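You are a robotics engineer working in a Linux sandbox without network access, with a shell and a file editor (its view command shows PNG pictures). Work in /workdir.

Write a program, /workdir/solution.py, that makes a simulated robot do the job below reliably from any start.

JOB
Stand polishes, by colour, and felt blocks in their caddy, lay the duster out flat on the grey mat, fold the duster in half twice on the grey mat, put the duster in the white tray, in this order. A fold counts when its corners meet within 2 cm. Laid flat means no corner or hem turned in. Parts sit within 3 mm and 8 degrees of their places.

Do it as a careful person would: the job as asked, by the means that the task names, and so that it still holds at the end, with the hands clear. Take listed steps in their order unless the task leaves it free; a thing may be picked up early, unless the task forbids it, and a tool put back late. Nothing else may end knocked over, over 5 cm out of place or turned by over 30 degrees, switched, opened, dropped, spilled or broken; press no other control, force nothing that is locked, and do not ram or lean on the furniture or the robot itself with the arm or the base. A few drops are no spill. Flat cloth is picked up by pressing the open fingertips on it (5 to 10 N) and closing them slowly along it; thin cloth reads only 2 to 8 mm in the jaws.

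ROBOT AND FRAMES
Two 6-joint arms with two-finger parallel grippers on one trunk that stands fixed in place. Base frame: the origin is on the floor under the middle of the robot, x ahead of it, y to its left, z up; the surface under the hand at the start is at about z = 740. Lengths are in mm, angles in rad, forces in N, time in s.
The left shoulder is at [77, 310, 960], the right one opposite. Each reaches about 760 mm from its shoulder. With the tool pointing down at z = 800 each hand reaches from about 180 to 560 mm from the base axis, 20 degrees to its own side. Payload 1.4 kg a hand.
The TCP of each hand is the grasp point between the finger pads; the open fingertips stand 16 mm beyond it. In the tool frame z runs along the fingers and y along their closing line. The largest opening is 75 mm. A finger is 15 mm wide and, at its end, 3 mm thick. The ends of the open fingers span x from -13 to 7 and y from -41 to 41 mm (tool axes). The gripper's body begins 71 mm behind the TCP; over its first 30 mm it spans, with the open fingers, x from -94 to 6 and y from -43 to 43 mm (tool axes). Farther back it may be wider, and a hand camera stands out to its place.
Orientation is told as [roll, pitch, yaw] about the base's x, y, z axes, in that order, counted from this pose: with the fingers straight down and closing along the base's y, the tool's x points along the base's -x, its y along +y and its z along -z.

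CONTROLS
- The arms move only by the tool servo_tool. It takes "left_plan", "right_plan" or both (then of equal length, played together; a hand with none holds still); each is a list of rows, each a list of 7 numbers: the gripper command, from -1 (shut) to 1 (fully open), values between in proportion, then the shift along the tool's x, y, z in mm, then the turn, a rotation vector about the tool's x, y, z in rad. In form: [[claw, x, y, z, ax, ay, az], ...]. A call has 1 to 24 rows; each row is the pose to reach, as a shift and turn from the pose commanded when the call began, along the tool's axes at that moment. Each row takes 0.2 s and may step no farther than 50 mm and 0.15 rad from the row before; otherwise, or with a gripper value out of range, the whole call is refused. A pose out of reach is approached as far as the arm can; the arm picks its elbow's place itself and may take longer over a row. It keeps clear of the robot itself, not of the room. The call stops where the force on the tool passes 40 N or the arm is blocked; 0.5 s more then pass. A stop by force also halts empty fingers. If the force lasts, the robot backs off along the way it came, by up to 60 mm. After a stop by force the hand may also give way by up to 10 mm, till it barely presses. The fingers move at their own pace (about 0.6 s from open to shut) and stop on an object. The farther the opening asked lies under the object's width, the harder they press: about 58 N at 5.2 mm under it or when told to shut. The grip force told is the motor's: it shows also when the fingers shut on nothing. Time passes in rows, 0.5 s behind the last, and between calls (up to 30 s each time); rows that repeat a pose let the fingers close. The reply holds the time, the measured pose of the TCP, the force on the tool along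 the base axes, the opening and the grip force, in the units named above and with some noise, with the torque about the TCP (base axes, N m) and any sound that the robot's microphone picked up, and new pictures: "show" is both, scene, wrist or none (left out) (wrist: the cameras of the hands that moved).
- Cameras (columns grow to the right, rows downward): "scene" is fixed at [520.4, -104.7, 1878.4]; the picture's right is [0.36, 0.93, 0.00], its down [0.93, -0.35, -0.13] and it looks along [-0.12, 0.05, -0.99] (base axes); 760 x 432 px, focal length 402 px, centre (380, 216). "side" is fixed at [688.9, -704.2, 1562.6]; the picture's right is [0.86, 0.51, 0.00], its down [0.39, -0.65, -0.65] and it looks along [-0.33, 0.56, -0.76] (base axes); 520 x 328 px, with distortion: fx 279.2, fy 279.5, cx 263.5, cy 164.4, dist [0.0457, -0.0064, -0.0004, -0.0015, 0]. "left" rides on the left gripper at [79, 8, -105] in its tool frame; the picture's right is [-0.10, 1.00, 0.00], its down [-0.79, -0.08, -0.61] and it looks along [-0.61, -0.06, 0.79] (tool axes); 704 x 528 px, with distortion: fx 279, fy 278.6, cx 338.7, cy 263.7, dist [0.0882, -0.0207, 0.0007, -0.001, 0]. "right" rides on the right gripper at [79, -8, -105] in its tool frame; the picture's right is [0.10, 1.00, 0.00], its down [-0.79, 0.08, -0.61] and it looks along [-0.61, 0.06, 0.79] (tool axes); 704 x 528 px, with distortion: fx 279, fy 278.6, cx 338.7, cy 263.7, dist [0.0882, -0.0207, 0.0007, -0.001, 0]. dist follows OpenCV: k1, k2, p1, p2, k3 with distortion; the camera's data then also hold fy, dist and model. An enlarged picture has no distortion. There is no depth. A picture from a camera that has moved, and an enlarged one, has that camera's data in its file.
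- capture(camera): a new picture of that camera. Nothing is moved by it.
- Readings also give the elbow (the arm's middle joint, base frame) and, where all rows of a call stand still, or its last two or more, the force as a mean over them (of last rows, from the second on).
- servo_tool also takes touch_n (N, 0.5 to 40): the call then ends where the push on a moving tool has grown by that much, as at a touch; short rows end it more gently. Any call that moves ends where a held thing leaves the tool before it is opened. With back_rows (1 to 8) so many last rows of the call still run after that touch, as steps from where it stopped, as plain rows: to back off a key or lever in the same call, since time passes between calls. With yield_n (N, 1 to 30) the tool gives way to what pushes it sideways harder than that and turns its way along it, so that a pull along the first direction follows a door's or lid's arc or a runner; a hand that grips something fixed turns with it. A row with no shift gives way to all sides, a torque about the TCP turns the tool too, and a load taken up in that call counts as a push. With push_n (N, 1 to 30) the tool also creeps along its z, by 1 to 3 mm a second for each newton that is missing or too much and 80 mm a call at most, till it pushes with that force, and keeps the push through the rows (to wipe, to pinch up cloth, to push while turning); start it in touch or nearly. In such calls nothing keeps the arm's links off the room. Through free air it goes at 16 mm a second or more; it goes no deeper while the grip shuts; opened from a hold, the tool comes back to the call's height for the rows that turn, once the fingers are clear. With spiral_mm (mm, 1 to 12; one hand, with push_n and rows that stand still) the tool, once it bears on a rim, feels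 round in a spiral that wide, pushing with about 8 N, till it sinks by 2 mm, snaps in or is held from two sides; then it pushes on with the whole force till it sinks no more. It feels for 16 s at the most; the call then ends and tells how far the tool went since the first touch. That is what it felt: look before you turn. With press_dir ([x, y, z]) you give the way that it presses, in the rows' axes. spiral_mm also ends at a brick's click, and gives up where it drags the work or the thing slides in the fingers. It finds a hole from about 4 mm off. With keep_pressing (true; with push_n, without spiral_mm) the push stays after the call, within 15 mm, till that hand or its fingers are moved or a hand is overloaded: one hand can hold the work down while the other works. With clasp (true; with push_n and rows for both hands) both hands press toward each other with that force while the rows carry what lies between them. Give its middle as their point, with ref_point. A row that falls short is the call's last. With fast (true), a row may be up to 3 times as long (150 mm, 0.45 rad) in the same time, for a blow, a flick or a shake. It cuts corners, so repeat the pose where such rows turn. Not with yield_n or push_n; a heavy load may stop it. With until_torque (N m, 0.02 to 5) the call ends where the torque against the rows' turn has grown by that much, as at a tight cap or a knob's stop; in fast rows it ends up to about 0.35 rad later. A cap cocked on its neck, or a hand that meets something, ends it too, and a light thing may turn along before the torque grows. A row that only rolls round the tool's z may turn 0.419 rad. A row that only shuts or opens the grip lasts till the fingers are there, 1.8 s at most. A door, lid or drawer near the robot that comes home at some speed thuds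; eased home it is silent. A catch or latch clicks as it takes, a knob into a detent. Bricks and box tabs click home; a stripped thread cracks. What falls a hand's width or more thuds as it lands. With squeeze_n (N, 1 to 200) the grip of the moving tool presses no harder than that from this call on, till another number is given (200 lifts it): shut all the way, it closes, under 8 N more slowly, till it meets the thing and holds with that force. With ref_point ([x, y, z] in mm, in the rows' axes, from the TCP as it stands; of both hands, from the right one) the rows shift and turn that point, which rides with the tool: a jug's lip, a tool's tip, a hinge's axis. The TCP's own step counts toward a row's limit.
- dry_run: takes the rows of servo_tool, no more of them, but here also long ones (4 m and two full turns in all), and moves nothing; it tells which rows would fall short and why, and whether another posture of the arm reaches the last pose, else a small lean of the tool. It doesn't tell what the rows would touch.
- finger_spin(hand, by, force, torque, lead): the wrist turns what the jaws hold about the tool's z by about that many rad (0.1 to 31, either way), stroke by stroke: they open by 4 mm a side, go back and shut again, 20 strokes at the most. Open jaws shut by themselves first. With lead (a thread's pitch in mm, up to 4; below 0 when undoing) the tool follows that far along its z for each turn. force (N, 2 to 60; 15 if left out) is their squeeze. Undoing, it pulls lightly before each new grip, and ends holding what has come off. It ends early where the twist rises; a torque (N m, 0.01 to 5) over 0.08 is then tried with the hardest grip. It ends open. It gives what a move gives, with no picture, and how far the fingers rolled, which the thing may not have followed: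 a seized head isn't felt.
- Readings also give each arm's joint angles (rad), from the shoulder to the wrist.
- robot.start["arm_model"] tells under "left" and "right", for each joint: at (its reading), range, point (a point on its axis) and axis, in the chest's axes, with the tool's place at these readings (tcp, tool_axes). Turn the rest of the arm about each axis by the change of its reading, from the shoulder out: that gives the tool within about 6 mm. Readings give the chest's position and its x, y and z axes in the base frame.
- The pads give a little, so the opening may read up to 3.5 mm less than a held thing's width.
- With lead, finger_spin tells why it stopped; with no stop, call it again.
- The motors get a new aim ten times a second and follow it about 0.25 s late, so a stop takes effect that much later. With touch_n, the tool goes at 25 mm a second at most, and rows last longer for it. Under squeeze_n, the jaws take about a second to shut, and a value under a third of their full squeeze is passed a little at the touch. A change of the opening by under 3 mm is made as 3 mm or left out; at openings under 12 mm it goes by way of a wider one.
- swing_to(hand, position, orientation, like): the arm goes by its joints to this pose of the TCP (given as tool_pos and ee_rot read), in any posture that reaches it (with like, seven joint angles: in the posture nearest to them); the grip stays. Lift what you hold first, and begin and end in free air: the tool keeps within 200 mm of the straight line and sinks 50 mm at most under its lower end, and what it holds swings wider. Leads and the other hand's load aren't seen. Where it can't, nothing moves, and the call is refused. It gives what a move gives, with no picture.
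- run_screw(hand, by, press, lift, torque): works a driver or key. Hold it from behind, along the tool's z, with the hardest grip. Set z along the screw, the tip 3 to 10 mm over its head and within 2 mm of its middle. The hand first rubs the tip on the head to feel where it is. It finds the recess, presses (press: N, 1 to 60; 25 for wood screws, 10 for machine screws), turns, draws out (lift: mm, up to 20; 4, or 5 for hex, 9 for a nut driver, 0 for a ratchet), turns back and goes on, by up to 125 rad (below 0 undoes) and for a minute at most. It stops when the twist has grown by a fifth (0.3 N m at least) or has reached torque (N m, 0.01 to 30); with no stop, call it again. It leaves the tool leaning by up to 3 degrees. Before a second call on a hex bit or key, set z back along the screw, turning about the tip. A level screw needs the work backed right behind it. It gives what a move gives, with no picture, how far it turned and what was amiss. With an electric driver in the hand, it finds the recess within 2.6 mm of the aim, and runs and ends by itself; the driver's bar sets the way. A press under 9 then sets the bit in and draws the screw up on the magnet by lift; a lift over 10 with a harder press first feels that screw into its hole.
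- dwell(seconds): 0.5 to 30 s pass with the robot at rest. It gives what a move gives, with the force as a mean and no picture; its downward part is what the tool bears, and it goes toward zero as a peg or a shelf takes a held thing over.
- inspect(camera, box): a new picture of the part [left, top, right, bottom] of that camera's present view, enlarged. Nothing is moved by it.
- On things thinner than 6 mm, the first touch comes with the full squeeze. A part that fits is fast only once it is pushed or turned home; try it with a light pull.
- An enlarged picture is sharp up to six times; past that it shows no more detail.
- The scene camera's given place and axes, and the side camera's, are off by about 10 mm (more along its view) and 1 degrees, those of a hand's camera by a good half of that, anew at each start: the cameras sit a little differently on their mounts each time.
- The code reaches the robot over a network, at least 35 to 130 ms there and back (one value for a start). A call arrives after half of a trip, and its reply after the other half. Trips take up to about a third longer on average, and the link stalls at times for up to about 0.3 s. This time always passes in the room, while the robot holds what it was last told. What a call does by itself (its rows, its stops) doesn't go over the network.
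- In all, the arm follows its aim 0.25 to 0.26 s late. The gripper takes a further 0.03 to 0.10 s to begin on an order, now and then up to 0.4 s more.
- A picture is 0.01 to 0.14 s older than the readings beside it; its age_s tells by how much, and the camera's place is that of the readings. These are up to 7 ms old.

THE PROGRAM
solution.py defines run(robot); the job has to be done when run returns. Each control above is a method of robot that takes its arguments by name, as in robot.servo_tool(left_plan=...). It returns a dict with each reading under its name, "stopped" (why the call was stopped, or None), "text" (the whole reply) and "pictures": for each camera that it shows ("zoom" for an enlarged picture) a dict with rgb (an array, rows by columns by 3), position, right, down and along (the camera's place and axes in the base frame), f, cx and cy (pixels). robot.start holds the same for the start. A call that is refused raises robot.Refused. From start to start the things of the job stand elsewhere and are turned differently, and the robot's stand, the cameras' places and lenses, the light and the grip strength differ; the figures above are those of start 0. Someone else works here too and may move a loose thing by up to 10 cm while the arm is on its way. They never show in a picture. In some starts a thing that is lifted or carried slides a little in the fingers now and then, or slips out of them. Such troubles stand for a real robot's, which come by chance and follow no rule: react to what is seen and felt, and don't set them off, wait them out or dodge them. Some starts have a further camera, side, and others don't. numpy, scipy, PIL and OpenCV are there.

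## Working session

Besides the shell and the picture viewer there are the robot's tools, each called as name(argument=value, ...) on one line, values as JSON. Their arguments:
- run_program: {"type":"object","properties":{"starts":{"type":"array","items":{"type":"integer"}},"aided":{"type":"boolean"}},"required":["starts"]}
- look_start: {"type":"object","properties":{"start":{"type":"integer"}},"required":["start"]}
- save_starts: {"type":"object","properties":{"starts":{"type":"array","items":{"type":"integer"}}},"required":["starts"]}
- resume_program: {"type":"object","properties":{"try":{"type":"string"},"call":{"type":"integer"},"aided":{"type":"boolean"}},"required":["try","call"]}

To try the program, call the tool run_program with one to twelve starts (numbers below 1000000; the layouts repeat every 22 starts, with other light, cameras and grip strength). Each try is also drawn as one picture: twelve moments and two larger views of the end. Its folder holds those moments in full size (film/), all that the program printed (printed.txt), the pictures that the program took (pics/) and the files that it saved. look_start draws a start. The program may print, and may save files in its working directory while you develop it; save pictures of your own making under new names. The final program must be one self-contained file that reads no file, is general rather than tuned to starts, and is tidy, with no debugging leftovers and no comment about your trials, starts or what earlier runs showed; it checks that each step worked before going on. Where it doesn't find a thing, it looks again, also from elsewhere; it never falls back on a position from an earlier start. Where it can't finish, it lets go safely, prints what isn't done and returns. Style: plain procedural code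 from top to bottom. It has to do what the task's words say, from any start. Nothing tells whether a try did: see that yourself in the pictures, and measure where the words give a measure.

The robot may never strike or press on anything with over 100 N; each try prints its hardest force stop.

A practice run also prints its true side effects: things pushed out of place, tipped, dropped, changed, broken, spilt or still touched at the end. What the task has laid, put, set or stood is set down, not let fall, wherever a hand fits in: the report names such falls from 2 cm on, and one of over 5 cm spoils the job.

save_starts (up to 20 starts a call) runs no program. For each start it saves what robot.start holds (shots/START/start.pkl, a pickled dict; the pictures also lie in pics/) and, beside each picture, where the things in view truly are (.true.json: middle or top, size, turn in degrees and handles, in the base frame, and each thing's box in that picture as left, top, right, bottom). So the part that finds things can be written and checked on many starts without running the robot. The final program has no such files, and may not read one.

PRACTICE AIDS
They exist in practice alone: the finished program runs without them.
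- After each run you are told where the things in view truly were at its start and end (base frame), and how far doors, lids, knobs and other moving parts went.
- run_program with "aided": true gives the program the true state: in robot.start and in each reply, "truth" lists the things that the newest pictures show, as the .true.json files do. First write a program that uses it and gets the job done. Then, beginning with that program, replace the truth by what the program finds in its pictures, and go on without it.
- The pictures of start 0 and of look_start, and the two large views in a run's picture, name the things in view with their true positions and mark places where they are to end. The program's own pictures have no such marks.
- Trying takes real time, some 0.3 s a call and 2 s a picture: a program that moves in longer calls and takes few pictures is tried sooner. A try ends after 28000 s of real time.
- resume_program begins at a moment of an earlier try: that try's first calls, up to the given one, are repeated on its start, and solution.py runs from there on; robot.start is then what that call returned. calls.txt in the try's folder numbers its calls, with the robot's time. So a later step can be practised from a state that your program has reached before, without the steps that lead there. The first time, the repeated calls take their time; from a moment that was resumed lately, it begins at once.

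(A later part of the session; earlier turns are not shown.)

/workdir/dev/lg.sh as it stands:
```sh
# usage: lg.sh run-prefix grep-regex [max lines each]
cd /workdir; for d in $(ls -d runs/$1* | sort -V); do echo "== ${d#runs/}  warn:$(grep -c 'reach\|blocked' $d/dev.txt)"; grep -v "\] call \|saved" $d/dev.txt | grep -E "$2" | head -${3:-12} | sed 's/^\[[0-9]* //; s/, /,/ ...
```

```bash
cd /workdir/dev; cat src/00_head.py src/70_duster_vision.py src/77_laying_out.py; cat e14.py
```

```text
"""Stand the polishes and felt blocks in their caddy, lay the duster out on the
mat, fold it twice and put it in the tray.

All places are kept in a frame tied to the grey mat. The scene camera and both
arms are first calibrated against the mat's edges and grid; every later step is
aimed from fresh pictures and checked in pictures afterwards.
"""
import itertools
import re

import cv2
import numpy as np
from scipy.ndimage import gaussian_filter, map_coordinates, minimum_filter1d
from scipy.optimize import least_squares
from scipy.signal import fftconvolve
from scipy.spatial.transform import Rotation

HANDS = ("left", "right")
SIDE = {"left": 1, "right": -1}
BENCH_Z = 740.0
MAT_Z = 742.0
MAT_HALF = 190.0
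GRID_PITCH = 40.0
FULL_OPENING = 75.0
TIP_REACH = 16.0
UP = np.array([0.0, 0.0, 1.0])
SMALL_STEP = np.array([12.0, 12.0, 12.0, 0.05, 0.05, 0.05])

STATE = {}
ARMS = {}


class Unfinished(Exception):
    """A step of the job could not be done."""


# Outlines of the hand in its tool frame, with a margin; a finger's y counts from its pad.
FINGER_HULL = [(x, y, z) for z, xs, ys in ((19, (-8, 8), (-3, 6)), (-72, (-42, 12), (-3, 32))) for x in xs for y in ys]
PALM_HULL = list(itertools.product((-60, 10), (-62, 62), (-66, -100)))


# ---------------------------------------------------------------- seeing the duster

CLOTH_Z = 743.0
DUSTER_SIZE = 300.0
SQUARE = np.array([[-1, -1], [1, -1], [1, 1], [-1, 1]]) * DUSTER_SIZE / 2


def yellowness(logs):
    """High on the duster; low on bench, mat, tray and robot."""
    return np.minimum(logs[..., 1] - logs[..., 2], 4 * (logs[..., 0] - logs[..., 1]) + 1.2)


def cloth_outline(view, low, high, step=1.0, z=CLOTH_Z):
    """The outline of the largest yellow patch in a rectangle, or None."""
    points = plan_grid(low, high, z, step)
    plan, seen = from_above(view, yellowness(log_colours(view)), points)
    clear = plan[seen & (plan > 0.7)]
    if len(clear) * step ** 2 < 4000:
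        return None
    mask = (seen & (plan > max(0.55, 0.5 * np.median(clear)))).astype(np.uint8)
    mask = cv2.morphologyEx(mask, cv2.MORPH_OPEN, np.ones((3, 3), np.uint8))
    contour = max(cv2.findContours(mask, cv2.RETR_EXTERNAL, cv2.CHAIN_APPROX_NONE)[0], key=cv2.contourArea)[:, 0]
    outline = points[contour[:, 1], contour[:, 0], :2]
    return outline if area_of(outline) > 0 else outline[::-1]


def area_of(outline):
    x, y = np.asarray(outline).T
    return (x @ np.roll(y, -1) - y @ np.roll(x, -1)) / 2


def corner_indices(outline):
    """Where along an outline the corners of the largest quadrilateral inside it lie."""
    hull = np.sort(cv2.convexHull(outline.astype(np.float32), returnPoints=False).ravel())
    points = outline[hull]
    best = (0, None)
    for i, j in itertools.combinations(range(len(hull)), 2):
        chord, offsets = points[j] - points[i], points - points[i]
        heights = chord[0] * offsets[:, 1] - chord[1] * offsets[:, 0]
        if np.ptp(heights) > best[0]:
            best = (np.ptp(heights), [i, j, heights.argmin(), heights.argmax()])
    return np.sort(hull[best[1]])


def describe_cloth(outline):
    """Corners and sides of an outline, counter-clockwise from the near right corner."""
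    marks = corner_indices(outline)
    marks = np.roll(marks, -outline[marks].sum(1).argmin())
    sides = [np.roll(outline, -a, axis=0)[:(b - a) % len(outline) + 1] for a, b in zip(marks, np.roll(marks, -1))]
    return {"outline": outline, "corners": outline[marks], "sides": sides, "area": area_of(outline),
            "middle": outline[marks].mean(0)}


def see_duster():
    """Find the duster on the bench with the scene camera and describe it from close up."""
    middle = STATE["mat"][:2, 3]
    for _ in range(2):
        outline = cloth_outline(scene_view(), middle + [-270, -760], middle + [380, 400], 3.0)
        if outline is not None:
            low, high = outline.min(0) - 20, outline.max(0) + 20
            view = scene_view(low, high)
            outline = cloth_outline(view, low, high)
        if outline is not None:
            return dict(describe_cloth(outline), view=view)
        park(*HANDS)
    raise Unfinished("the duster is not to be seen")


def has_moved(cloth):
    """Whether the duster now shows where it did not lie before."""
    points = plan_grid(cloth["outline"].min(0) - 120, cloth["outline"].max(0) + 120, CLOTH_Z, 4.0)
    view = scene_view()
    plan, seen = from_above(view, yellowness(log_colours(view)), points)
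    polygon = cloth["outline"][::3].astype(np.float32)
    return sum(-120 < cv2.pointPolygonTest(polygon, point.tolist(), True) < -7 for point in points[seen & (plan > 0.8)][:, :2]) > 60


def point_of(side, mark):
    """The point of a side that lies level with a mark, along the side."""
    return side[np.argsort(np.abs((side - mark) @ unit(side[-1] - side[0])))[:7]].mean(0)


def middle_of(side):
    """The middle of a side and the inward normal there."""
    return point_of(side, (side[0] + side[-1]) / 2), left_of(unit(side[-1] - side[0]))


def left_of(v):
    return np.array([-v[1], v[0]])


def bulges(side):
    """How far the points of a side stand out from the straight line between its corners."""
    return (side[0] - side) @ left_of(unit(side[-1] - side[0]))


def turn_of(corners):
    """The turn of the square that best fits four corners."""
    return np.angle((corners - corners.mean(0)) @ [1, 1j] @ (SQUARE @ [1, -1j]))


def bluntness(cloth):
    """How far each corner falls short of the point where its two edges would meet."""
    shortfalls = []
    for k in range(4):
        lines = []
        for side in (cloth["sides"][k], cloth["sides"][k - 1][::-1]):
            reach = np.linalg.norm(side - side[0], axis=1)
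            piece = side[(reach > 35) & (reach < 90)]
            if len(piece) < 5:
                return [DUSTER_SIZE] * 4
            lines.append((piece.mean(0), np.linalg.svd(piece - piece.mean(0), full_matrices=False)[2][0]))
        (a, along_a), (b, along_b) = lines
        meeting = a + along_a * np.linalg.lstsq(np.c_[along_a, -along_b], b - a, rcond=None)[0][0]
        shortfalls.append(np.linalg.norm(cloth["outline"] - meeting, axis=1).min())
    return shortfalls


def lies_flat(cloth, slack=1):
    """Whether the outline is that of the whole duster, with no corner or hem turned in."""
    corners = cloth["corners"]
    lengths = np.linalg.norm(corners - np.roll(corners, 1, axis=0), axis=1)
    diagonals = np.linalg.norm(corners[:2] - corners[2:], axis=1)
    return (lengths.min() > DUSTER_SIZE - 7 * slack and diagonals.min() > DUSTER_SIZE * 2 ** 0.5 - 10 * slack
            and cloth["area"] > (0.985 - 0.02 * slack) * DUSTER_SIZE ** 2 and max(bluntness(cloth)) < 8
            and max(np.abs(bulges(side)).max() for side in cloth["sides"]) < 12 + 2 * slack)


# ---------------------------------------------------------------- laying the duster out

SWINGS = (0, 0.3, -0.3, 0.6, -0.6, 0.9, 1.2)
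DRAG_OPENING = 40.0


def on_mat(points, margin):
    return np.abs(apply(inverse(STATE["mat"]), np.c_[points, np.zeros(len(points))])[:, :2]).max() < MAT_HALF - margin


def spot_near(outline, corner, yaw, margin):
    """The place nearest to a corner where both open fingertips stand on the cloth and on the bench."""
    soles = [along * direction(yaw) + aside * DRAG_OPENING / 2 * direction(yaw + np.pi / 2)
             for along in (0, 10) for aside in (-1, 1)]
    polygon = np.maximum(outline[::3], [STATE["mat"][0, 3] - MAT_HALF - 18, -np.inf]).astype(np.float32)
    offsets = plan_grid((-120, -120), (120, 120), 0, 3)[..., :2].reshape(-1, 2)
    spots = (corner + offset for offset in offsets[np.argsort(np.linalg.norm(offsets, axis=1))])
    return next((spot for spot in spots
                 if all(cv2.pointPolygonTest(polygon, (spot + sole).tolist(), True) > margin for sole in soles)), corner)


def dragging_path(hand, start, end, yaws):
    """Workable poses along a straight line, all with one tilt; or None."""
    for tilt in TILTS:
        path = [tip_pose(at(start + (end - start) * part, CLOTH_Z), yaws[0] + (yaws[1] - yaws[0]) * part, tilt)
                for part in np.linspace(0, 1, 5)]
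        if workable(hand, path[::-1], DRAG_OPENING):
            return path
    return None


def drag(cloth, paths, height=20, beyond=0):
    """Pinch the duster, draw it along and set it down; coming back from beyond the end lays the leading hem outward."""
    if pinch(cloth, {hand: path[0] for hand, path in paths.items()}, DRAG_OPENING):
        lifted = {}
        for hand, path in paths.items():
            last = shifted(path[-1], beyond * unit(path[-1][:3, 3] - path[0][:3, 3] + 0.01 * UP))
            lifted[hand] = [shifted(path[0], UP * 20), *(shifted(tool, UP * height) for tool in [*path[1:], last]),
                            shifted(last, UP * 20), shifted(path[-1], UP * 4)]
        move(lifted, 18)
        let_go(*paths, opening=DRAG_OPENING)


def lift_corners_onto_mat(cloth, margin):
    """Carry the two corners that face the mat over its edge, which would turn them under."""
    edge = STATE["mat"][1, 3] - MAT_HALF
    yaws = {hand: [-SIDE[hand] * turn for turn in (1.3, 0.8, 0.4)] for hand in HANDS}
    for beyond in (150, 110, 75, 50):
        paths = {}
        for hand, corner in zip(HANDS, cloth["corners"][[3, 2]]):
            starts = ((spot_near(cloth["outline"], corner, yaw, margin), yaw) for yaw in yaws[hand])
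            tries = (dragging_path(hand, start, np.maximum(start, [0, edge + beyond]), (yaw, yaw)) for start, yaw in starts)
            paths[hand] = next((path for path in tries if path), None)
        if whole(paths):
            return drag(cloth, paths, 34, 14)
    drag_by_edge(cloth)


def drag_by_edge(cloth):
    """Pinch the middle of the edge that leads the way to the mat's middle and draw the duster there."""
    middle = STATE["mat"][:2, 3]
    way = 1 if middle[1] > cloth["middle"][1] else -1
    edge, inward = middle_of(cloth["sides"][1 + way])
    start = edge + 22 * inward
    end = np.array([np.clip(start[0], middle[0] - 50, middle[0]), middle[1] + way * (DUSTER_SIZE / 2 - 22)])
    for share, swing, hand in itertools.product((1, 0.75, 0.5, 0.3), (0, 0.25, 0.5), HANDS):
        yaws = [-SIDE[hand] * (np.pi / 2 - swing) + wrapped(turn, np.pi) for turn in (heading(inward) + np.pi / 2, 0)]
        path = dragging_path(hand, start, start + (end - start) * share, yaws)
        if path:
            return drag(cloth, {hand: path})
    raise Unfinished("the duster lies out of reach")


def pull_corners(cloth):
    """Stroke a left and a right corner out to where they belong when the duster lies flat on the mat."""
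    corners, middle = cloth["corners"], STATE["mat"][:2, 3] + [np.clip(440 - STATE["mat"][0, 3], -10, 10), 0]
    turn = np.clip(turn_of(corners), -0.04, 0.04)
    goals = middle + np.clip(corners.mean(0) - middle, -8, 8) + 1.02 * SQUARE @ rot(UP * turn)[:2, :2].T
    outward = ((goals - corners) * SQUARE).sum(1) / np.linalg.norm(SQUARE[0])
    need = outward + 0.5 * np.linalg.norm(goals - corners, axis=1)
    paths = {}
    for hand, choices in (("right", (0, 1)), ("left", (3, 2))):
        for k, swing in itertools.product(sorted(choices, key=lambda k: -need[k]), SWINGS):
            inset = 24 * unit(unit(corners[k - 1] - corners[k]) + unit(corners[k - 3] - corners[k]))
            spots = np.linspace(corners[k] + inset, goals[k] - 24 * unit(SQUARE[k]), 3)
            if need[k] > -3 and hand not in paths and whole({hand: (path := sliding_path(hand, spots, swing))}):
                paths[hand] = path
    if paths:
        stroke(paths)


def free_corner(cloth):
    """Lift the duster near its worst corner till that hangs open, and lay it down trailing."""
    corners = cloth["corners"]
    k = np.argmin([np.linalg.norm(corners - corner, axis=1).sum() - blunt for corner, blunt in zip(corners, bluntness(cloth))])
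    proper = corners[k - 1] + corners[k - 3] - corners[k - 2]
    inward = unit(corners[k - 2] - proper)
    depth = np.clip(2 * np.linalg.norm(cloth["outline"] - proper, axis=1).min() + 35, 80, 150)
    marks = [(0.6, 0.6), (0.7, 1.15), (1.1, 0.8), (1.5, 0.35), (1.7, 0.15)]
    for hand in sorted(HANDS, key=lambda hand: -SIDE[hand] * proper[1]):
        for swing in SWINGS:
            spot = proper + inward * depth
            yaw = bearing_to(hand, spot) - SIDE[hand] * swing
            path = [nearest_workable(hand, at(spot, CLOTH_Z), yaw, 0.5, DRAG_OPENING)]
            path += [nearest_workable(hand, at(proper + inward * depth * far, MAT_Z + depth * high), yaw, 0.5, 0, inward, 0)
                     for far, high in marks]
            if whole({hand: path}):
                if pinch(cloth, {hand: path[0]}, DRAG_OPENING):
                    move({hand: path[1:]}, 14)
                    let_go(hand)
                return


def lay_out():
    """Bring the duster to lie flat and square on the mat; gives its description."""
    steps = []
    while len(steps) < 20:
        cloth = see_duster()
        log_cloth(cloth, steps)
        middle, stuck = STATE["mat"][:2, 3], steps[-3:] == ["pull"] * 3
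        if lies_flat(cloth, 2 if stuck else 1) and on_mat(cloth["outline"], 4) and abs(turn_of(cloth["corners"])) < 0.12:
            return cloth
        if cloth["corners"][2:, 1].min() < middle[1] - MAT_HALF + 12 and steps.count("lift") < 3:
            lift_corners_onto_mat(cloth, 9 + 5 * steps.count("lift"))
            steps.append("lift")
        elif abs(cloth["middle"][1] - middle[1]) > 90 and steps.count("drag") < 3:
            drag_by_edge(cloth)
            steps.append("drag")
        elif steps[-4:] == ["pull"] * 4 and (max(bluntness(cloth)) > 10 or cloth["area"] < 0.88 * DUSTER_SIZE ** 2):
            free_corner(cloth)
            steps.append("free")
        else:
            pull_corners(cloth)
            steps.append("pull")
    raise Unfinished("the duster will not lie flat")
from e13 import *
def log_down(): REC['Wd']=(width('left'),width('right'))
core.log_down=log_down
def log_cloth(d,steps):
    REC['nlay']=steps[:];REC['layA']=d['area']/9e4
core.log_cloth=log_cloth
def log_pinch(tools): pass
core.log_pinch=log_pinch
def step1():
    for n in range(4):
        d=lay_out();log('LAY',''.join(s[0] for s in REC['nlay']),'%.3f'%REC['layA'],STATE['robot'].truth['duster']['lies_open']);keep('laid',d);way=fold_once(d,n)
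        if way: break
    else: raise Unfinished('no pinch 1')
    d=see_duster();e=corners()[:,:2];keep('fold1',d)
    turn_strip(d,way);d=see_duster();keep('turned',d)
def step2():
    for n in range(3):
        d=see_duster();c0=corners()[IX][:,:2];ax=unit(d['sides'][0][-1]-d['sides'][0][0]);A=np.array([ax,left_of(ax)]).T;REC['A']=A
        if n==0: log('TB0',I(np.array([c0[1]-c0[0],c0[3]-c0[2]])@A),'mid',I(bulges(d['sides'][0])[len(d['sides'][0])//2]),I(bulges(d['sides'][2])[len(d['sides'][2])//2]))
        if fold_again(d,n): break
    else: raise Unfinished('no pinch 2')
    d=see_duster();e=corners()[IX][:,:2];log('F2',I((e-e.mean(0))@A),'W',REC['Wd'],'max %.0f'%spread());keep('fold2',d)
def log_cloth(d,steps):
    REC['nlay']=steps[:];REC['layA']=d['area']/9e4
    if steps: pic('L'+steps[-1],d,240,STATE['mat'][:2,3] if steps[-1]!='lift' else d['middle']);save('lay%d'%len(steps))
core.log_cloth=log_cloth
def down_path(S,ax,shift,marks,lr=.55,ll=.55,drift=0,dz=0,pull=0):
    return {h:[nearest_workable(h,at(s+shift+ax*a-inw*pull-left_of(ax)*drift*a/150*(a<200)-left_of(ax)*drift*(a>=200),MAT_Z+z+(h=='left')*dz*min(1,z/100)),heading(inw),t,0,ax,l if n==0 else (lr if h=='right' else ll)) for n,(a,z,l) in enumerate(marks)] for h,(s,inw,t) in S.items()}
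def lab7(variants,**k):
    d=see_duster();c0=corners()[IX][:,:2];ax=unit(d['sides'][0][-1]-d['sides'][0][0]);A=np.array([ax,left_of(ax)]).T
    log('TB0',I(np.array([c0[1]-c0[0],c0[3]-c0[2]])@A))
    d,S,ax,A=hangup(**k);REC['A']=A;REC['S']=S
    shift=np.array([STATE['mat'][0,3]-130-d['middle'][0],max(0,STATE['mat'][1,3]-65-d['middle'][1])])
    for n,(name,v) in enumerate(variants):
        P=down_path(S,ax,shift,[(300,168,.2),*L3(SH2)],**v)
        if not whole(P): P=down_path(S,ax,shift,[(255,168,.2),(255,150,0),*L3(SH2[1:])],**v)
        if not whole(P): log('unreach',name);continue
        move({h:p[:2] for h,p in P.items()},16);move({h:p[2:] for h,p in P.items()},16)
        record('down%d'%n,tips()['right'][:2]+ax*110+left_of(ax)*30,110,name_=name,ax=ax);e=corners()[IX]
        log('D',name,I((e-tips()['right'])[:,:2]@A),'max %.0f'%spread())
        if n<len(variants)-1: move(spots2(S,ax,shift,[(40,70,.2),(110,140,.2)]),16)
    W=width('left'),width('right');let_go(*HANDS);d=see_duster();e=corners()[IX][:,:2];log('F2',I((e-e.mean(0))@A),'W',W,'max %.0f'%spread());keep('fold2',d)
def kite(n=2,**k):
    d,S,ax,A=hangup(**k);lat=left_of(ax);sl,sr=S['left'][0],S['right'][0];L=np.linalg.norm(sl-sr);m=STATE['mat'][:2,3]
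    def show(name,pics=True):
        e=tb()[IX];t=tips();v=e-t['left'];log(name,I(v[:,:2]@A),'z',I(v[:,2]),'W',width('left'),width('right'),'max %.0f (3d %.0f)'%(spread(),max(np.linalg.norm(a-b) for a in e for b in e)))
        if pics: ssnap(name,t['left'][:2]-lat*20,170,max(800,t['left'][2]-100))
    top=np.array([m[0]+60,m[1]+10])
    def both(a,z):
        return {'left':nearest_workable('left',at(top,MAT_Z+z),heading(-lat),.7-a,0,ax,.1),'right':nearest_workable('right',at(top-lat*L*np.cos(a),MAT_Z+z-L*np.sin(a)),heading(lat),.3+a,0,ax,.1)}
    ps=[both(0,175),both(.4,215),both(.78,235)];move({h:[ps[0][h]] for h in HANDS},14);show('level',False)
    move({h:[p[h] for p in ps[1:]] for h in HANDS},12);show('tilted')
    set_jaws({'right':25},3);T=where('right');move({'right':[shifted(T,-T[:3,2]*50),shifted(T,-T[:3,2]*50+[0,-60,60])]},15);park('right');show('free')
    end=np.array([m[0]-135,top[1]]);P=lambda a,z,l:nearest_workable('left',at(end+ax*a,MAT_Z+z),heading(-lat),-.08,0,ax,l)
    for i in range(n):
        far=min(330,590-end[0]);path=[P(far,235,.1),P(far,210,.3),P(200,170,.4),P(110,125,.5),P(45,70,.5),P(12,32,.5),P(0,11,.5)]
        if any(p is None for p in path): log('unreach',[p is not None for p in path]);path=[p for p in path if p is not None]
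        move({'left':path},16);show('down',False);pic('down',see_duster(),150)
        if i<n-1:
            move({'left':[P(50,90,.3),P(150,200,.1),P(190,240,0)]},16);T=where('left')
            follow({'left':[reading_for('left',shifted(T,UP*z)) for z in (25,0,25,0,25,0)]},40);show('shaken')
    let_go('left');d=see_duster();keep('kite',d);log('END %.0f'%spread())
def log_taken(cloth,taken):
    e=corners()
    for h,x in taken.items():
        t=apply(where(h),[7,0,16]);y=where(h)[:2,1];l=e[:,:2]-t[:2];k=np.argsort(np.abs(l@left_of(y)))
        e=tb();l=e[:,:2]-t[:2]
        REC['tk']=REC.get('tk','')+' %s%s %.1f %s'%(h[0],I(x),width(h),sorted(I(l[k[:2]]@y))[::-1] if cloth['area']>7e4 else I(l[IX]@y))
        if h==list(HANDS)[::-1 if cloth['area']>7e4 else 1][1]: log('TK',REC.pop('tk'),'Wl',width('left'))
core.log_taken=log_taken
def log_slide(turn,shift): REC['sl']=REC.get('sl','')+' %.2f%s'%(turn,I(shift))
core.log_slide=log_slide
def log_clamp():
    e=tb()[IX];w=direction(true_tray()[1]+np.pi/2)
    if 'sl' in REC: log('SL',REC.pop('sl'));log('CL',I((e-e.mean(0))[:,:2]@np.array([w,left_of(w)]).T),'max %.0f'%spread(),width('right'))
core.log_clamp=log_clamp
```

```bash
cd /workdir/dev; cat src/20_arm.py src/30_motion.py src/33_clearance.py src/35_touch.py; cat /tmp/sol_parts.py; cat /workdir/solution.py
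```

```text
# ---------------------------------------------------------------- arm model

JOINTS = [0, 1, 3, 4, 5, 6]
# Where the last two joints cross, in the tool frame.
WRIST = np.array([-44.0, 0.0, -166.0])
# Expected size of each error of an arm: joint zeros, sag under the arm's own
# weight, place and lean of its foot, and place and turn of the tool on it.
ERROR_SCALE = np.r_[[0.04] * 6, 0.001, 0.004, 0.006, [20.0] * 3, [0.012] * 3, [3.0] * 3, [0.012] * 3]


def set_up_arm(hand):
    start = STATE["reply"]
    model = start["arm_model"][hand]
    chest = pose(squared_up(np.array(start["chest axes"]).T), start["chest position"])
    arm = ARMS[hand] = {
        "zero": np.array(model["at"])[JOINTS],
        "range": np.array(model["range"])[JOINTS],
        "points": apply(chest, np.array(model["point"])[JOINTS]),
        "axes": np.array([chest[:3, :3] @ unit(model["axis"][j]) for j in JOINTS]),
        "tool": chest @ pose(squared_up(np.array(model["tool_axes"]).T), model["tcp"]),
        "errors": np.zeros(len(ERROR_SCALE)),
        "sightings": [],
        "opening": FULL_OPENING,
    }
    arm["command"] = read_pose(hand)
    arm["told_mount"] = inverse(arm["command"]) @ camera_pose(start["pictures"][hand])
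    arm["mount"] = arm["told_mount"]


def chain(hand, q):
    """Tool pose, joint points and joint axes of the ideal arm."""
    arm = ARMS[hand]
    turn, shift = np.eye(3), np.zeros(3)
    points, axes = np.empty((6, 3)), np.empty((6, 3))
    for j, angle in enumerate(q - arm["zero"]):
        points[j], axes[j] = turn @ arm["points"][j] + shift, turn @ arm["axes"][j]
        turn = turn @ rot(arm["axes"][j] * angle)
        shift = points[j] - turn @ arm["points"][j]
    return pose(turn, shift) @ arm["tool"], points, axes


def weight_torques(hand, q):
    """Rough torques (N m) of the arm's own weight on its three pitch joints."""
    tool, points, axes = chain(hand, q)
    middles = np.array([points[1:3].mean(0), points[2:4].mean(0), apply(tool, [-45, 0, -135])])
    moments = [np.cross(middles[j - 1:] - points[j], -UP * 0.00981) @ axes[j] for j in (1, 2, 3)]
    return np.array([m @ np.array([1.4, 1.0, 1.5])[j:] for j, m in enumerate(moments)])


def true_pose(hand, q, errors=None, torques=None):
    """Where the tool really is when the joints read q."""
    e = ARMS[hand]["errors"] if errors is None else errors
    torques = weight_torques(hand, q) if torques is None else torques
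    tool = chain(hand, q + e[:6] + np.r_[0, e[6:9] * torques, 0, 0])[0]
    foot = pose(place=ARMS[hand]["points"][0])
    return nudged(foot, e[9:15]) @ inverse(foot) @ tool @ pose(rot(e[18:21]), e[15:18])


def ideal_joints(hand, goal, q):
    """Joint angles of the ideal arm for a pose, and whether they reach it."""
    low, high = ARMS[hand]["range"].T
    last = np.inf
    for _ in range(30):
        tool, points, axes = chain(hand, q)
        miss = gap(tool, goal) * [1, 1, 1, 200, 200, 200]
        size = np.linalg.norm(miss)
        if size < 0.05 or abs(last - size) < 0.002 * size:
            break
        last = size
        jacobian = np.vstack([np.cross(axes, tool[:3, 3] - points).T, 200 * axes.T])
        step = np.linalg.solve(jacobian.T @ jacobian + 16 * np.eye(6), jacobian.T @ miss)
        q = np.clip(q + step * min(1, 0.5 / np.abs(step).max()), low, high)
    return q, size < 0.3


def first_guess(hand, goal):
    arm = ARMS[hand]
    bearing = heading(apply(goal, WRIST) - arm["points"][0])
    home = heading(arm["points"][3] - arm["points"][0])
    swivel = arm["zero"][0] + (bearing - home) * arm["axes"][0, 2]
    twist = np.clip(wrapped(yaw_of(goal) - bearing) * arm["axes"][5, 2], -1.9, 1.9)
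    return np.array([swivel, 0.7, 1.6, 0.7, np.pi / 2, twist])


def joints_for(hand, goal, q=None):
    """Joint readings that truly put the tool at goal, and whether it is in reach."""
    q, reached = ideal_joints(hand, goal, first_guess(hand, goal) if q is None else q)
    for _ in range(3):
        aim = chain(hand, q)[0] @ inverse(true_pose(hand, q)) @ goal
        q, reached = ideal_joints(hand, aim, q)
    return q, reached


def joint_margin(hand, q):
    """Distance (rad) to the nearest joint stop or to the stretched elbow."""
    low, high = ARMS[hand]["range"].T
    return min((q - low).min(), (high - q).min(), q[2] - 0.42)


def in_reach(hand, tool, margin=0.04):
    wrist = apply(tool, WRIST) - ARMS[hand]["points"][0]
    radial = at(unit(wrist[:2]), 0)
    last_link = unit(radial * (tool[:3, 2] @ radial) + UP * tool[2, 2])
    if np.linalg.norm(wrist - 74 * last_link - 20 * radial - 41 * UP) > 540:
        return False
    q, reached = joints_for(hand, tool)
    return reached and joint_margin(hand, q) > margin


def read_joints(hand):
    reply = STATE["reply"]
    q = np.array(reply[hand + "_joint angles"])[JOINTS]
    tool = chain(hand, q)[0]
    place = 0.3 * tool[:3, 3] + 0.7 * np.array(reply[hand + "_tool_pos"])
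    return ideal_joints(hand, pose(tool[:3, :3], place), q)[0]


def read_pose(hand):
    return chain(hand, read_joints(hand))[0]


def where(hand):
    return true_pose(hand, read_joints(hand))


def width(hand):
    return STATE["reply"][hand + "_gripper_width"]


# ---------------------------------------------------------------- motion

def play(aims, openings=None, **options):
    """Send rows of reading-frame poses, 24 to a call; tell why they stopped, if so.

    A stop only because a held thing shifted or left is passed over: what the
    fingers hold is judged from their opening and from pictures.
    """
    count, first = len(next(iter(aims.values()))), 0
    while first < count:
        if not within_a_row(aims, first):
            follow({hand: [frames[first]] for hand, frames in aims.items()}, 20)
            if not within_a_row(aims, first):
                return "the arm does not get there"
        plans, last = {}, min(first + 24, count) - 1
        for hand, frames in aims.items():
            arm = ARMS[hand]
            jaws = openings[hand] if openings else [arm["opening"]] * count
            steps = [inverse(arm["command"]) @ frame for frame in frames[first:last + 1]]
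            plans[hand + "_plan"] = [
                [float(np.clip(2 * jaw / FULL_OPENING - 1, -1, 1)), *step[:3, 3].round(3).tolist(),
                 *rot_vector(step[:3, :3]).round(5).tolist()] for jaw, step in zip(jaws[first:], steps)]
        reply = STATE["reply"] = STATE["robot"].servo_tool(**plans, **options)
        stop = reply["stopped"]
        row = re.search(r"row (\d+)", stop or "")
        last = min(last, first + int(row.group(1)) - 1) if row else last
        for hand, frames in aims.items():
            fell_short = re.search(hand + r" hand out of reach.*row %d\b" % (last - first + 1), reply["text"])
            lag = np.linalg.norm(gap(read_pose(hand), frames[last]) * [1, 1, 1, 120, 120, 120])
            astray = lag > 60 and frames[last][2, 3] > BENCH_Z
            ARMS[hand]["command"] = read_pose(hand) if stop or fell_short or astray else frames[last]
            if openings:
                ARMS[hand]["opening"] = openings[hand][last]
        if stop and "left the tool" not in stop:
            return stop
        first = last + 1
    return None


def within_a_row(aims, row):
    return all(rows_between(ARMS[hand]["command"], frames[row], 47) <= 1 for hand, frames in aims.items())


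def rows_between(start, end, speed):
    step = gap(start, end)
    return max(np.linalg.norm(step[:3]) / speed, np.linalg.norm(step[3:]) / (0.045 + speed * 0.002))


def follow(paths, speed=30.0, **options):
    """Run through reading-frame poses at about speed mm a row, easing in and out."""
    paths = {hand: [ARMS[hand]["command"], *frames] for hand, frames in paths.items()}
    legs = np.max([[rows_between(a, b, speed) for a, b in zip(frames, frames[1:])]
                   for frames in paths.values()], axis=0) + 1e-6
    marks = np.r_[0, np.cumsum(legs)]
    rows = int(np.ceil(marks[-1] + 1.4))
    pace = np.minimum(1, np.minimum(np.arange(rows) + 1, rows - np.arange(rows)) / 2.5)
    places = np.interp(np.cumsum(pace) / pace.sum() * marks[-1], marks, np.arange(len(marks)))
    spots = [(min(int(p), len(legs) - 1), p - min(int(p), len(legs) - 1)) for p in places]
    return play({hand: [blend(frames[i], frames[i + 1], share) for i, share in spots]
                 for hand, frames in paths.items()}, **options)


def reading_for(hand, goal):
    """The pose to command so that the tool truly comes to goal."""
    q = joints_for(hand, goal)[0]
    return chain(hand, q)[0] @ inverse(true_pose(hand, q)) @ goal


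def move(paths, speed=30.0, **options):
    """Move one hand or both in straight lines through true poses."""
    return follow({hand: [reading_for(hand, goal) for goal in goals]
                   for hand, goals in paths.items()}, speed, **options)


def travel(goals, speed=40.0):
    """Move through free air by the joints, never lower than the lower end."""
    paths = {}
    for hand, goal in goals.items():
        start, end = read_joints(hand), joints_for(hand, goal)[0]
        frames = [chain(hand, start + (end - start) * share)[0] for share in np.linspace(0, 1, 9)]
        floor = min(frames[0][2, 3], frames[-1][2, 3])
        paths[hand] = [shifted(frame, UP * max(0, floor - frame[2, 3])) for frame in frames[1:]]
    return follow(paths, speed)


def settle(aims, within=0.8, tries=5):
    """Work against the joints' friction until the readings meet the aims."""
    for _ in range(tries):
        misses = {hand: gap(read_pose(hand), aim) for hand, aim in aims.items()}
        misses = {hand: miss for hand, miss in misses.items()
                  if np.linalg.norm(miss * [1, 1, 0.6, 60, 60, 60]) > within}
        if not misses or play({hand: [nudged(ARMS[hand]["command"], np.clip(miss, -SMALL_STEP, SMALL_STEP))]
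                               for hand, miss in misses.items()}):
            return


def set_jaws(openings, rows=1, **options):
    """Bring the fingers to these openings over so many rows, the tools at rest."""
    ramps = {hand: [*np.linspace(ARMS[hand]["opening"], opening, rows + 1)[1:], opening]
             for hand, opening in openings.items()}
    return play({hand: [ARMS[hand]["command"]] * (rows + 1) for hand in openings}, ramps, **options)


def park(*hands):
    """Fold arms back beside the robot's plate, out of the scene camera's way."""
    rises = {hand: where(hand) for hand in hands if where(hand)[2, 3] < 925}
    if rises:
        travel({hand: raised(hand, tool, 935) for hand, tool in rises.items()})
    travel({hand: true_pose(hand, np.array([-SIDE[hand] * 1.2, -0.3, 2.0, 1.3, np.pi / 2, 0])) for hand in hands})


def raised(hand, tool, height):
    """The pose straight above, drawn toward or away from the shoulder as far as reach demands."""
    inward = at(unit(ARMS[hand]["points"][0, :2] - tool[:2, 3]), 0)
    goals = [shifted(tool, UP * (height - tool[2, 3]) + inward * back) for back in sorted(range(195, -91, -15), key=abs)]
    return next((goal for goal in goals if in_reach(hand, goal, 0.03)), goals[0])


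# ---------------------------------------------------------------- clearance

def block(place, yaw, half, top, radius=0.0, bottom=BENCH_Z):
    """An upright obstacle: a rectangle, grown by a radius."""
    return np.array([place[0], place[1], yaw, half[0], half[1], radius, bottom, top], float)


def hand_spheres(hand, opening):
    """The hand as balls (x, y, z, radius) in its tool frame."""
    finger = [(x, r - 0.5, z, r) for z, r, xs in ((13, 3, (-6, 0, 5)), (3, 4.5, (-13, -5, 3)), (-8, 6, (-21, -10, 1)),
                                                 (-22, 9, (-34, -18, -2)), (-42, 13, (-58, -32, -5)),
                                                 (-58, 15, (-83, -45, -6))) for x in xs]
    balls = [(x, side * (opening / 2 + y), z, r) for x, y, z, r in finger for side in (1, -1)]
    balls += [(x, y, -80, 17) for x in (-80, -45, -10) for y in (-30, 0, 30)]
    balls += [(-45, 0, -115, 34), (-45, 0, -175, 42), (5, 0, -122, 14), (40, 0, -122, 14),
              (86, 8 * SIDE[hand], -118, 24)]
    return np.array(balls, float)


def room(balls, tool, obstacles):
    """The least gap between balls that ride on a tool and some obstacles."""
    centres = apply(tool, balls[:, :3])
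    x, y, yaw, half_x, half_y, radius, bottom, top = np.array(obstacles).T[:, :, None]
    local = (centres[:, 0] - x + 1j * (centres[:, 1] - y)) * np.exp(-1j * yaw)
    aside = box_distance(np.abs(local.real) - half_x, np.abs(local.imag) - half_y) - radius
    above = np.maximum(bottom - centres[:, 2], centres[:, 2] - top)
    return (box_distance(aside, above) - balls[:, 3]).min()


def box_distance(a, b):
    """Signed distance from a box, given how far a point lies beyond two of its faces."""
    return np.hypot(np.maximum(a, 0), np.maximum(b, 0)) + np.minimum(np.maximum(a, b), 0)


def bench_block():
    return block((0, 0), 0, (2000, 2000), BENCH_Z, bottom=0)


def fixtures():
    """The robot's own trunk and shoulders, and the walls beyond the bench's left and far edges."""
    middle = STATE["mat"][:2, 3]
    return [block((0, 0), 0, (175, 420), 895), block((0, 0), 0, (125, 370), 1050),
            block(middle + [0, 750], 0, (900, 100), 2000), block(middle + [460, 0], 0, (100, 900), 2000)]


def workable(hand, tools, opening):
    """Whether a hand reaches all these poses and stays clear of what stands about."""
    obstacles = fixtures() + STATE.get("standing", [])
    return all(room(hand_spheres(hand, opening), tool, obstacles) > 10 and in_reach(hand, tool) for tool in tools)


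def arm_spheres(hand, tool, opening):
    """A hand and its forearm as balls (x, y, z, radius) in the room."""
    balls, points = hand_spheres(hand, opening), chain(hand, joints_for(hand, tool)[0])[1]
    forearm = [[*points[3] + (points[2] - points[3]) * share, 48] for share in np.linspace(0, 1, 8)]
    return np.vstack([np.c_[apply(tool, balls[:, :3]), balls[:, 3]], forearm])


def gap_between_arms(tools, opening):
    a, b = (arm_spheres(hand, tools[hand], opening) for hand in HANDS)
    return (np.linalg.norm(a[:, None, :3] - b[None, :, :3], axis=2) - a[:, None, 3] - b[None, :, 3]).min()


def bearing_to(hand, place):
    return heading(np.asarray(place)[:2] - ARMS[hand]["points"][0, :2])


JOINT_STIFFNESS = np.array([75.0, 75.0, 80.0, 10.0, 10.0, 10.0])


def tip_point(tilt):
    """The lowest point of the fingertips, in the tool frame."""
    return np.array([7 * np.clip(tilt / 0.1, -1, 1), 0, TIP_REACH])


def tip_pose(place, yaw, tilt):
    """The tool pose that puts the lowest point of the fingertips at a place."""
    tool = tool_pose([0, 0, 0], yaw, tilt)
    return shifted(tool, place - apply(tool, tip_point(tilt)))


def pressing(hand, goal, force, rub=(0, 0)):
    """The pose to command so that the soft arm at goal presses down with a force, and sideways by a share of it."""
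    q = joints_for(hand, goal)[0]
    tool, points, axes = chain(hand, q)
    torques = np.cross(axes, apply(tool, [0, 0, TIP_REACH]) - points) @ (at(rub, -1) * force / 1000)
    return chain(hand, q + torques / JOINT_STIFFNESS)[0]


import sys,os; sys.path.insert(0,'/workdir/dev')
from p1 import *
def run(robot):
    begin(robot);LIMIT[0]=380
    for h in HANDS: set_up_arm(h)
    park(*HANDS);calibrate_scene_camera();calibrate_arm('left');save('cal')
    try: stock_caddy()
    except Unfinished as e: log('UNFINISHED',e)
    parts_report()
import sys,os; sys.path.insert(0,'/workdir/dev')
from e14 import *
@guarded
def run(robot):
    k=slot('r119');TUNE['l1']=[.7,1.0][k%2];TUNE['e1']=[50,20][k%2];LIMIT[0]=640
    cal(robot);log('l1',TUNE['l1']);step1();step2();step3()
```

```bash
cd /workdir/dev; ls -lt --time-style=+%H:%M *.py | awk '{print $6,$7,$5}' | head -40 | tr '\n' ';'; echo; grep -n "^def " e*.py | awk -F: '{printf "%s:%s; ", $1, $3}' | sed 's/def //g' | cut -c1-6000; ls /workdir/runs | sed 's/_start.*//' | uniq -c | awk '{printf "%s:%s ",$2,$1}'
```

```text
15:19 mt.py 464;15:03 core.py 98073;15:02 e14.py 5432;14:08 e13.py 2565;13:40 e10.py 2671;13:27 e12.py 8427;12:55 e11.py 3308;12:08 pc2.py 303;11:53 devutil.py 3098;11:24 pc1.py 673;11:23 an_study.py 825;11:02 e9.py 9364;10:07 e8.py 10389;08:21 t_.py 1149;08:21 e7.py 3229;08:10 e6.py 6149;07:25 t12.py 597;07:25 e5.py 11283;06:15 e4.py 14392;05:12 e3.py 6878;05:05 t11_.py 331;04:50 t10_.py 588;04:49 t6_.py 1564;04:47 t9_.py 306;04:46 t8_.py 310;04:09 p1.py 3961;04:08 t7_.py 214;04:05 t4_.py 843;04:02 t5_.py 600;03:54 t3_.py 1464;03:52 t2_.py 2133;03:48 pv.py 673;03:17 lay.py 861;03:01 e2.py 11684;02:49 t1.py 588;02:28 an.py 820;01:50 exp.py 19770;01:18 push.py 167;23:00 snaps.py 324;22:56 build.py 150;
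e10.py:log_pinch(tools); e10.py:log_before(tools); e10.py:log_taken(cloth,taken); e10.py:log_clamp(); e10.py:step1(); e10.py:lab5(variants,op=46,**k); e10.py:step3(); e11.py:pad_pose(hand,spot,inward,ahead,o,tilt,lean=0); e11.py:near_ok(hand,spot,inward,ahead,o,tilt,lean); e11.py:st(name,A,c0); e11.py:flip(d=28,dl=30,out=9,F=5,tr=.35,tl=.65,ir=13,il=16,lean=.5,pics='r',over=0,zr=10,hh=1.5,wide=36,skew=0,zs_=8,zl=2,ob=0); e12.py:back_pose(hand,spot,inward,ahead,o,tilt); e12.py:flip2(d=48,dl=30,out=9,F=8,tr=.2,tl=.76,ir=13,il=11,lean=.3,over=0,zr=13,hh=3,wide=40,ob=4); e12.py:iron(cr,cl,ahead,x,F=3,ins=(22,22),tilts=(.5,.6),top=72,A=None,org=None,hands=HANDS,pics=True); e12.py:flip1(d=48,out=9,F=8,t=.2,ins=55,lean=.3,over=0,zr=13,hh=3,wide=40,h='right',pics=True,apex=12); e12.py:flipsheet(dd,ins=13,t=.35,F=6,out=9,hh=2,far=170,zr=10,lean=.3,wide=40); e12.py:poke(h,spot,z,ahead,lean=.7,tilt=.3,swing=0); e12.py:iron2(cl,ahead,A,org,lanes=(12,),F=3,Fp=10,px=-115,x0=-70,x1=15,pin_in=32); e12.py:lowview(name,cr,ahead,x=-25); e12.py:iron3(cr,ahead,A,org,lane=15,F=3,Fp=12,px=-110,x0=-70,x1=15,pin_in=32); e13.py:hangup(op=46,**k); e13.py:lab6(variants,**k); e13.py:rel2(name,A); e13.py:square(op=50,F=4,Fp=10,steps=(0,8,16),pin_in=22,tilt=.1); e14.py:log_down(); e14.py:log_cloth(d,steps); e14.py:log_pinch(tools); e14.py:step1(); e14.py:step2(); e14.py:log_cloth(d,steps); e14.py:down_path(S,ax,shift,marks,lr=.55,ll=.55,drift=0,dz=0,pull=0); e14.py:lab7(variants,**k); e14.py:kite(n=2,**k); e14.py:log_taken(cloth,taken); e14.py:log_slide(turn,shift); e14.py:log_clamp(); e2.py:sliding_paths(hand,spots); e2.py:plan_turn(d,along=120,across=50,ex=-15); e2.py:turn3(force=5,**k); e2.py:tipxy(h,tilt=.62); e2.py:rollof(h); e2.py:mirror(p,a,b); e2.py:ptrial2(op=44,force=6,opl=50,ins=18,insl=20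,rate=4.5,final=False,tilt=.62,endx=-110,level=False,bias={'left'; e2.py:bulge(side); e2.py:plan1(cloth,way,far=50,inset=8,wish=.55); e2.py:fold1c(); e2.py:fold2c(op=40,opc=40,force=6,ins=6.5,insc=20,tilt=.62,endx=-110,order='S',share=.3,look=False); e2.py:fold2d(s,op=40,opc=40,force=6,fc=6,ins=6.5,insc=20,tilt=.62,tc=.62,endx=-110,order='S',share=.3,kind='along',bias=3,spread=0,rollin=0,look=True); e3.py:spread(); e3.py:fold2e(op=64,opc=64,force=8,ins=18,insc=15,tilt=.62,way=1,order='S',bias=0,look=True,pull=0); e3.py:csnap(name,r=125); e3.py:true_tray(); e3.py:transfer(op=64,s=42,force=8,high=50,back=25); e3.py:corner_grip(h,corner,inward,s,op); e3.py:shake(side,s=32,op=32,top=1050); e3.py:blunt(d); e3.py:lay2(n=4); e4.py:lpath(h,spots,yaw,tilt,toward,leans,opening=0); e4.py:sfold(n,depth=36,op=36,force=7,ins=None,tilt=.58,x0=-110,lean=.4,over=0,rf=3,look=True,air=0,extra=6,short=6,to=.3,tc=.7,oi=4.5,f2=7); e4.py:ufold(n,e=37.5,op=38,force=7,tilt=.58,to=.45,tc=.68,oi=4.5,ci=18,x0=40,rf=3,look=True,extra=4,short=0,opc=None,rel_='iron'); e4.py:rfold(op=38,force=7,to=.55,tc=.62,oi=4.5,ci=20,so=20,sc=-12,lift=22,op2=36,z2=748,endx=-110,look=True,bias=0,lean=.4,way=1); e4.py:tubetest(x,ins,op,force,tilt=.6,h='right'); e4.py:shut(hands,op,v); e4.py:lab(n=12,op=36,force=7); e5.py:zs(name,h); e5.py:vfold(n,depth=21,op=32,force=7,tilt=.58,to=-.28,tc=.7,oi=4,ci=18,ins1=9,lean=.4,short=8,zr=8,zs_=2,sweep=45,rf=0,look=True,drag=True,wide=44,back=0); e5.py:mfold(op=40,opc=40,force=7,fc=7,oi=9,ci=18,to=.3,tc=.72,endx=-150,top=150,run=190,order='S',share=.3,bias=0,look=2,lean=.3,pull=0,speed=12); e5.py:nudge(h,start,vec,force,pin=None,ix=(1,2,3,0)); e5.py:nudgelab(); e5.py:fold1d(wish=.35,op=36,inset=8,force=7); e5.py:turn4(force=5,**k); e5.py:guarded(f); e5.py:wide(name); e5.py:reset(way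,n=4); e5.py:log_cloth(d,last); e5.py:turn5(force=5,along=120,across=50); e6.py:shot(); e6.py:mfold2(op=40,opc=40,force=7,fc=7,oi=9,ci=18,to=.3,tc=.72,endx=-150,top=150,run=190,share=.3,bias=0,skew=0,lean=.3,pull=0,speed=12,side=0); e6.py:cycles(pick,n=9); e6.py:rel(ax=None); e6.py:clamp(op=26,ins=5,roll=.2,force=7,tilt=.65,z=746,h='right',look=True); e6.py:hangback(st,inw,yaw,tilt=.65,lean=.3,h='right'); e6.py:slide(goal,turn,h='right',op=66,force=5); e6.py:clamp2(op=26,ins=5,roll=.2,force=7,tilt=.65,z=746,h='right',look=True); e7.py:tb(); e7.py:spread(); e7.py:cal(robot); e7.py:pic(name,d,r=None,c=None); e7.py:log_cloth(d,steps); e7.py:log_press(tools); e7.py:log_pinch(tools); e7.py:log_hang(); e7.py:keep(name,d); e7.py:guarded(f); e7.py:true_tray(); e7.py:step1(); e7.py:step2(); e7.py:step3(); e8.py:ssnap(name,c,r=130,z=790); e8.py:zs(name,hand,w=150); e8.py:tips(); e8.py:stage(name,A,pics=''); e8.py:plan2(cloth,r2=0,l2=0,share=1,ci=7,oi=10,op=44,opl=44,tl=.7,tr=.3,**k); e8.py:spots2(S,ahead,shift,marks,pull=0); e8.py:brief(name,A); e8.py:lab2(pics=True,**k); e8.py:spots3(S,ahead,shift,marks,pull=0); e8.py:nearest_workable2(hand,spot,yaw,tilt,toward,lean); e8.py:lab3(variants,**k); e8.py:scoop_pose(hand,spot,inward,lean,opening,flip=1,tilt=0); e8.py:scoop(d,lean=.75,op=30,deep=22,pin=False,force=3,flip=1,look=True,frac=.5,tilt=0); e8.py:log_scoop(T); e8.py:slot(tag); e8.py:record(name,c,r=190,**k); e8.py:spots4(S,ahead,shift,marks,dz=0); e8.py:lab4(variants,**k); e8.py:step3(); e8.py:log_hang(); e8.py:log_slide(turn,shift); e8.py:step3(); e8.py:log_hang(); e8.py:step4(op); e9.py:rel(A,name=''); e9.py:tray_end(); e9.py:wide(op=58,ti=0,H=88,tf=9,pics=True,lean=.1,end=-22,tilt=.68); e9.py:under(spot,head,lean,op,tilt=0); e9.py:low_scoop(lean=1.1,skew=.5,op=40,deep=28,force=2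,H=88,pics=True,endlean=.6,end=-58); e9.py:inner_pose(spot,inward,o,lean,tilt=.68); e9.py:gather(edge,inward,d=38,gap_=14,hh=4,force=7,pics=True,maxlean=.4); e9.py:clamp_in(H=88,pics=True,end=-50,lean=.4,**k); e9.py:pinchlab(h,variants,side=0,op=36); e9.py:log_stroke(paths); e9.py:wrec(name,h,**k); e9.py:rowlab(offs,op=36,tilt=.35,F=7,wide=56); e9.py:study(rng,rows); exp.py:keepkp(h); exp.py:pinch0(G,opening=32,force=7,rows=8,z=743,name='',above=True); exp.py:release(G,opening=36,force=3,z=744,rows=6,name=''); exp.py:arc(G0,G1,height,z0=758,z1=752,n=12,speed=15); exp.py:cal(robot); 
003:1 004:3 005:3 006:1 007:1 008:1 009:3 010:1 011:1 012:6 013:1 014:1 015:1 016:1 017:12 018:1 019:1 020:1 021:8 022:1 023:1 024:1 025:1 026:1 027:1 028:1 029:1 030:1 031:1 032:1 033:1 034:1 035:1 036:1 037:1 038:1 039:12 040:1 041:10 042:7 043:1 044:1 045:1 046:1 047:8 048:1 049:1 050:1 051:8 052:8 053:6 054:1 055:8 056:1 057:1 058:1 059:1 060:1 061:4 062:1 063:1 064:1 065:1 066:8 067:1 068:8 069:1 070:1 071:8 072:1 073:1 074:1 075:1 076:1 077:1 078:1 079:1 080:1 081:1 082:1 083:1 084:12 085:1 086:1 087:1 088:1 089:1 090:1 091:1 092:8 093:1 094:1 095:1 096:10 097:1 098:1 099:1 100:1 101:1 102:1 103:1 104:1 105:1 106:1 107:1 108:1 109:1 110:1 111:1 112:1 113:1 114:10 115:1 116:10 117:10 118:1 119:10 
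```

```bash
cd /workdir/dev; for r in 114 116 119; do sh lg.sh $r 'TB0|F2' 40 | cut -c1-150; done
```

```text
== 114_start1  warn:0
403] F2 max 18
== 114_start2  warn:0
384] F2 max 25
== 114_start4  warn:0
338] F2 max 14
== 114_start5  warn:1
420] F2 max 41
== 114_start9  warn:1
402] F2 max 24
== 114_start11  warn:0
393] F2 max 19
== 114_start12  warn:0
367] F2 max 34
== 114_start13  warn:0
375] F2 max 17
== 114_start15  warn:0
322] F2 max 21
== 114_start17  warn:0
368] F2 max 31
== 116_start1  warn:0
306] TB0 [[-5,-6],[-5,-3]] mid 7 -6
354] F2 [[0,-2],[-7,-10],[8,6],[-1,5]] W (1.8,3.9) max 21
== 116_start2  warn:10
464] TB0 [[-16,25],[-16,11]] mid 8 11
508] F2 [[8,-12],[-11,31],[4,-21],[-2,2]] W (2.3,2.7) max 53
== 116_start4  warn:0
244] TB0 [[-5,-3],[-5,-3]] mid 6 -4
295] F2 [[0,0],[-5,-5],[8,7],[-4,-1]] W (1.7,3.2) max 17
== 116_start5  warn:0
313] TB0 [[-3,-2],[-5,-1]] mid 6 -8
360] F2 [[3,-2],[-6,-4],[10,7],[-6,0]] W (2.0,3.1) max 19
== 116_start9  warn:1
278] TB0 [[-5,-7],[-6,-1]] mid 7 -5
320] F2 [[-11,-4],[-18,-17],[27,17],[2,4]] W (2.1,2.3) max 57
== 116_start11  warn:1
295] TB0 [[-5,-6],[-5,-2]] mid 7 -6
340] F2 [[-6,77],[-28,-75],[53,52],[-19,-54]] W (1.7,2.9) max 153
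== 116_start12  warn:0
288] TB0 [[-4,-6],[-4,-1]] mid 6 -6
331] F2 [[3,7],[-6,-10],[6,4],[-3,-2]] W (4.1,3.3) max 19
== 116_start13  warn:0
478] TB0 [[0,-4],[2,-3]] mid 3 -2
527] F2 [[1,6],[-7,-12],[9,8],[-2,-2]] W (1.8,3.1) max 26
== 116_start15  warn:3
== 116_start17  warn:0
306] TB0 [[-13,22],[-15,-3]] mid 5 -3
354] F2 [[13,9],[-16,5],[15,-7],[-12,-7]] W (2.0,2.4) max 34
== 119_start0  warn:3
359] TB0 [[-8,-7],[-7,-7]] mid 4 0
404] F2 [[6,4],[-4,-7],[8,9],[-11,-7]] W (2.0,2.8) max 25
== 119_start2  warn:2
== 119_start3  warn:0
279] TB0 [[-15,-3],[-14,-16]] mid 0 0
323] F2 [[-9,32],[-14,-87],[34,137],[-11,-81]] W (3.8,2.5) max 229
== 119_start6  warn:0
304] TB0 [[-5,-2],[-6,-1]] mid 8 -9
352] F2 [[-1,-1],[-5,-11],[5,3],[1,10]] W (3.1,2.9) max 22
== 119_start8  warn:5
316] TB0 [[-16,3],[-15,-11]] mid 8 -6
364] F2 [[-1,-16],[0,-29],[9,26],[-7,19]] W (2.9,3.6) max 55
== 119_start9  warn:0
278] TB0 [[-3,-6],[-4,1]] mid 6 -6
327] F2 [[3,-2],[-1,-18],[1,13],[-3,7]] W (2.1,2.7) max 30
== 119_start11  warn:1
285] TB0 [[-17,-8],[-15,-17]] mid -5 0
376] F2 [[7,10],[-11,-16],[18,15],[-14,-9]] W (1.7,2.5) max 43
== 119_start16  warn:0
265] TB0 [[-8,-4],[-9,-9]] mid 5 -1
309] F2 [[4,0],[1,1],[9,8],[-14,-9]] W (1.7,3.4) max 28
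== 119_start17  warn:3
273] TB0 [[-2,-10],[-1,-4]] mid -3 0
316] F2 [[5,16],[-26,-6],[13,0],[8,-11]] W (2.4,3.9) max 39
== 119_start18  warn:10
369] TB0 [[-1,-16],[0,-3]] mid 2 1
419] F2 [[2,-2],[-7,-14],[4,12],[1,5]] W (1.8,3.0) max 28
```

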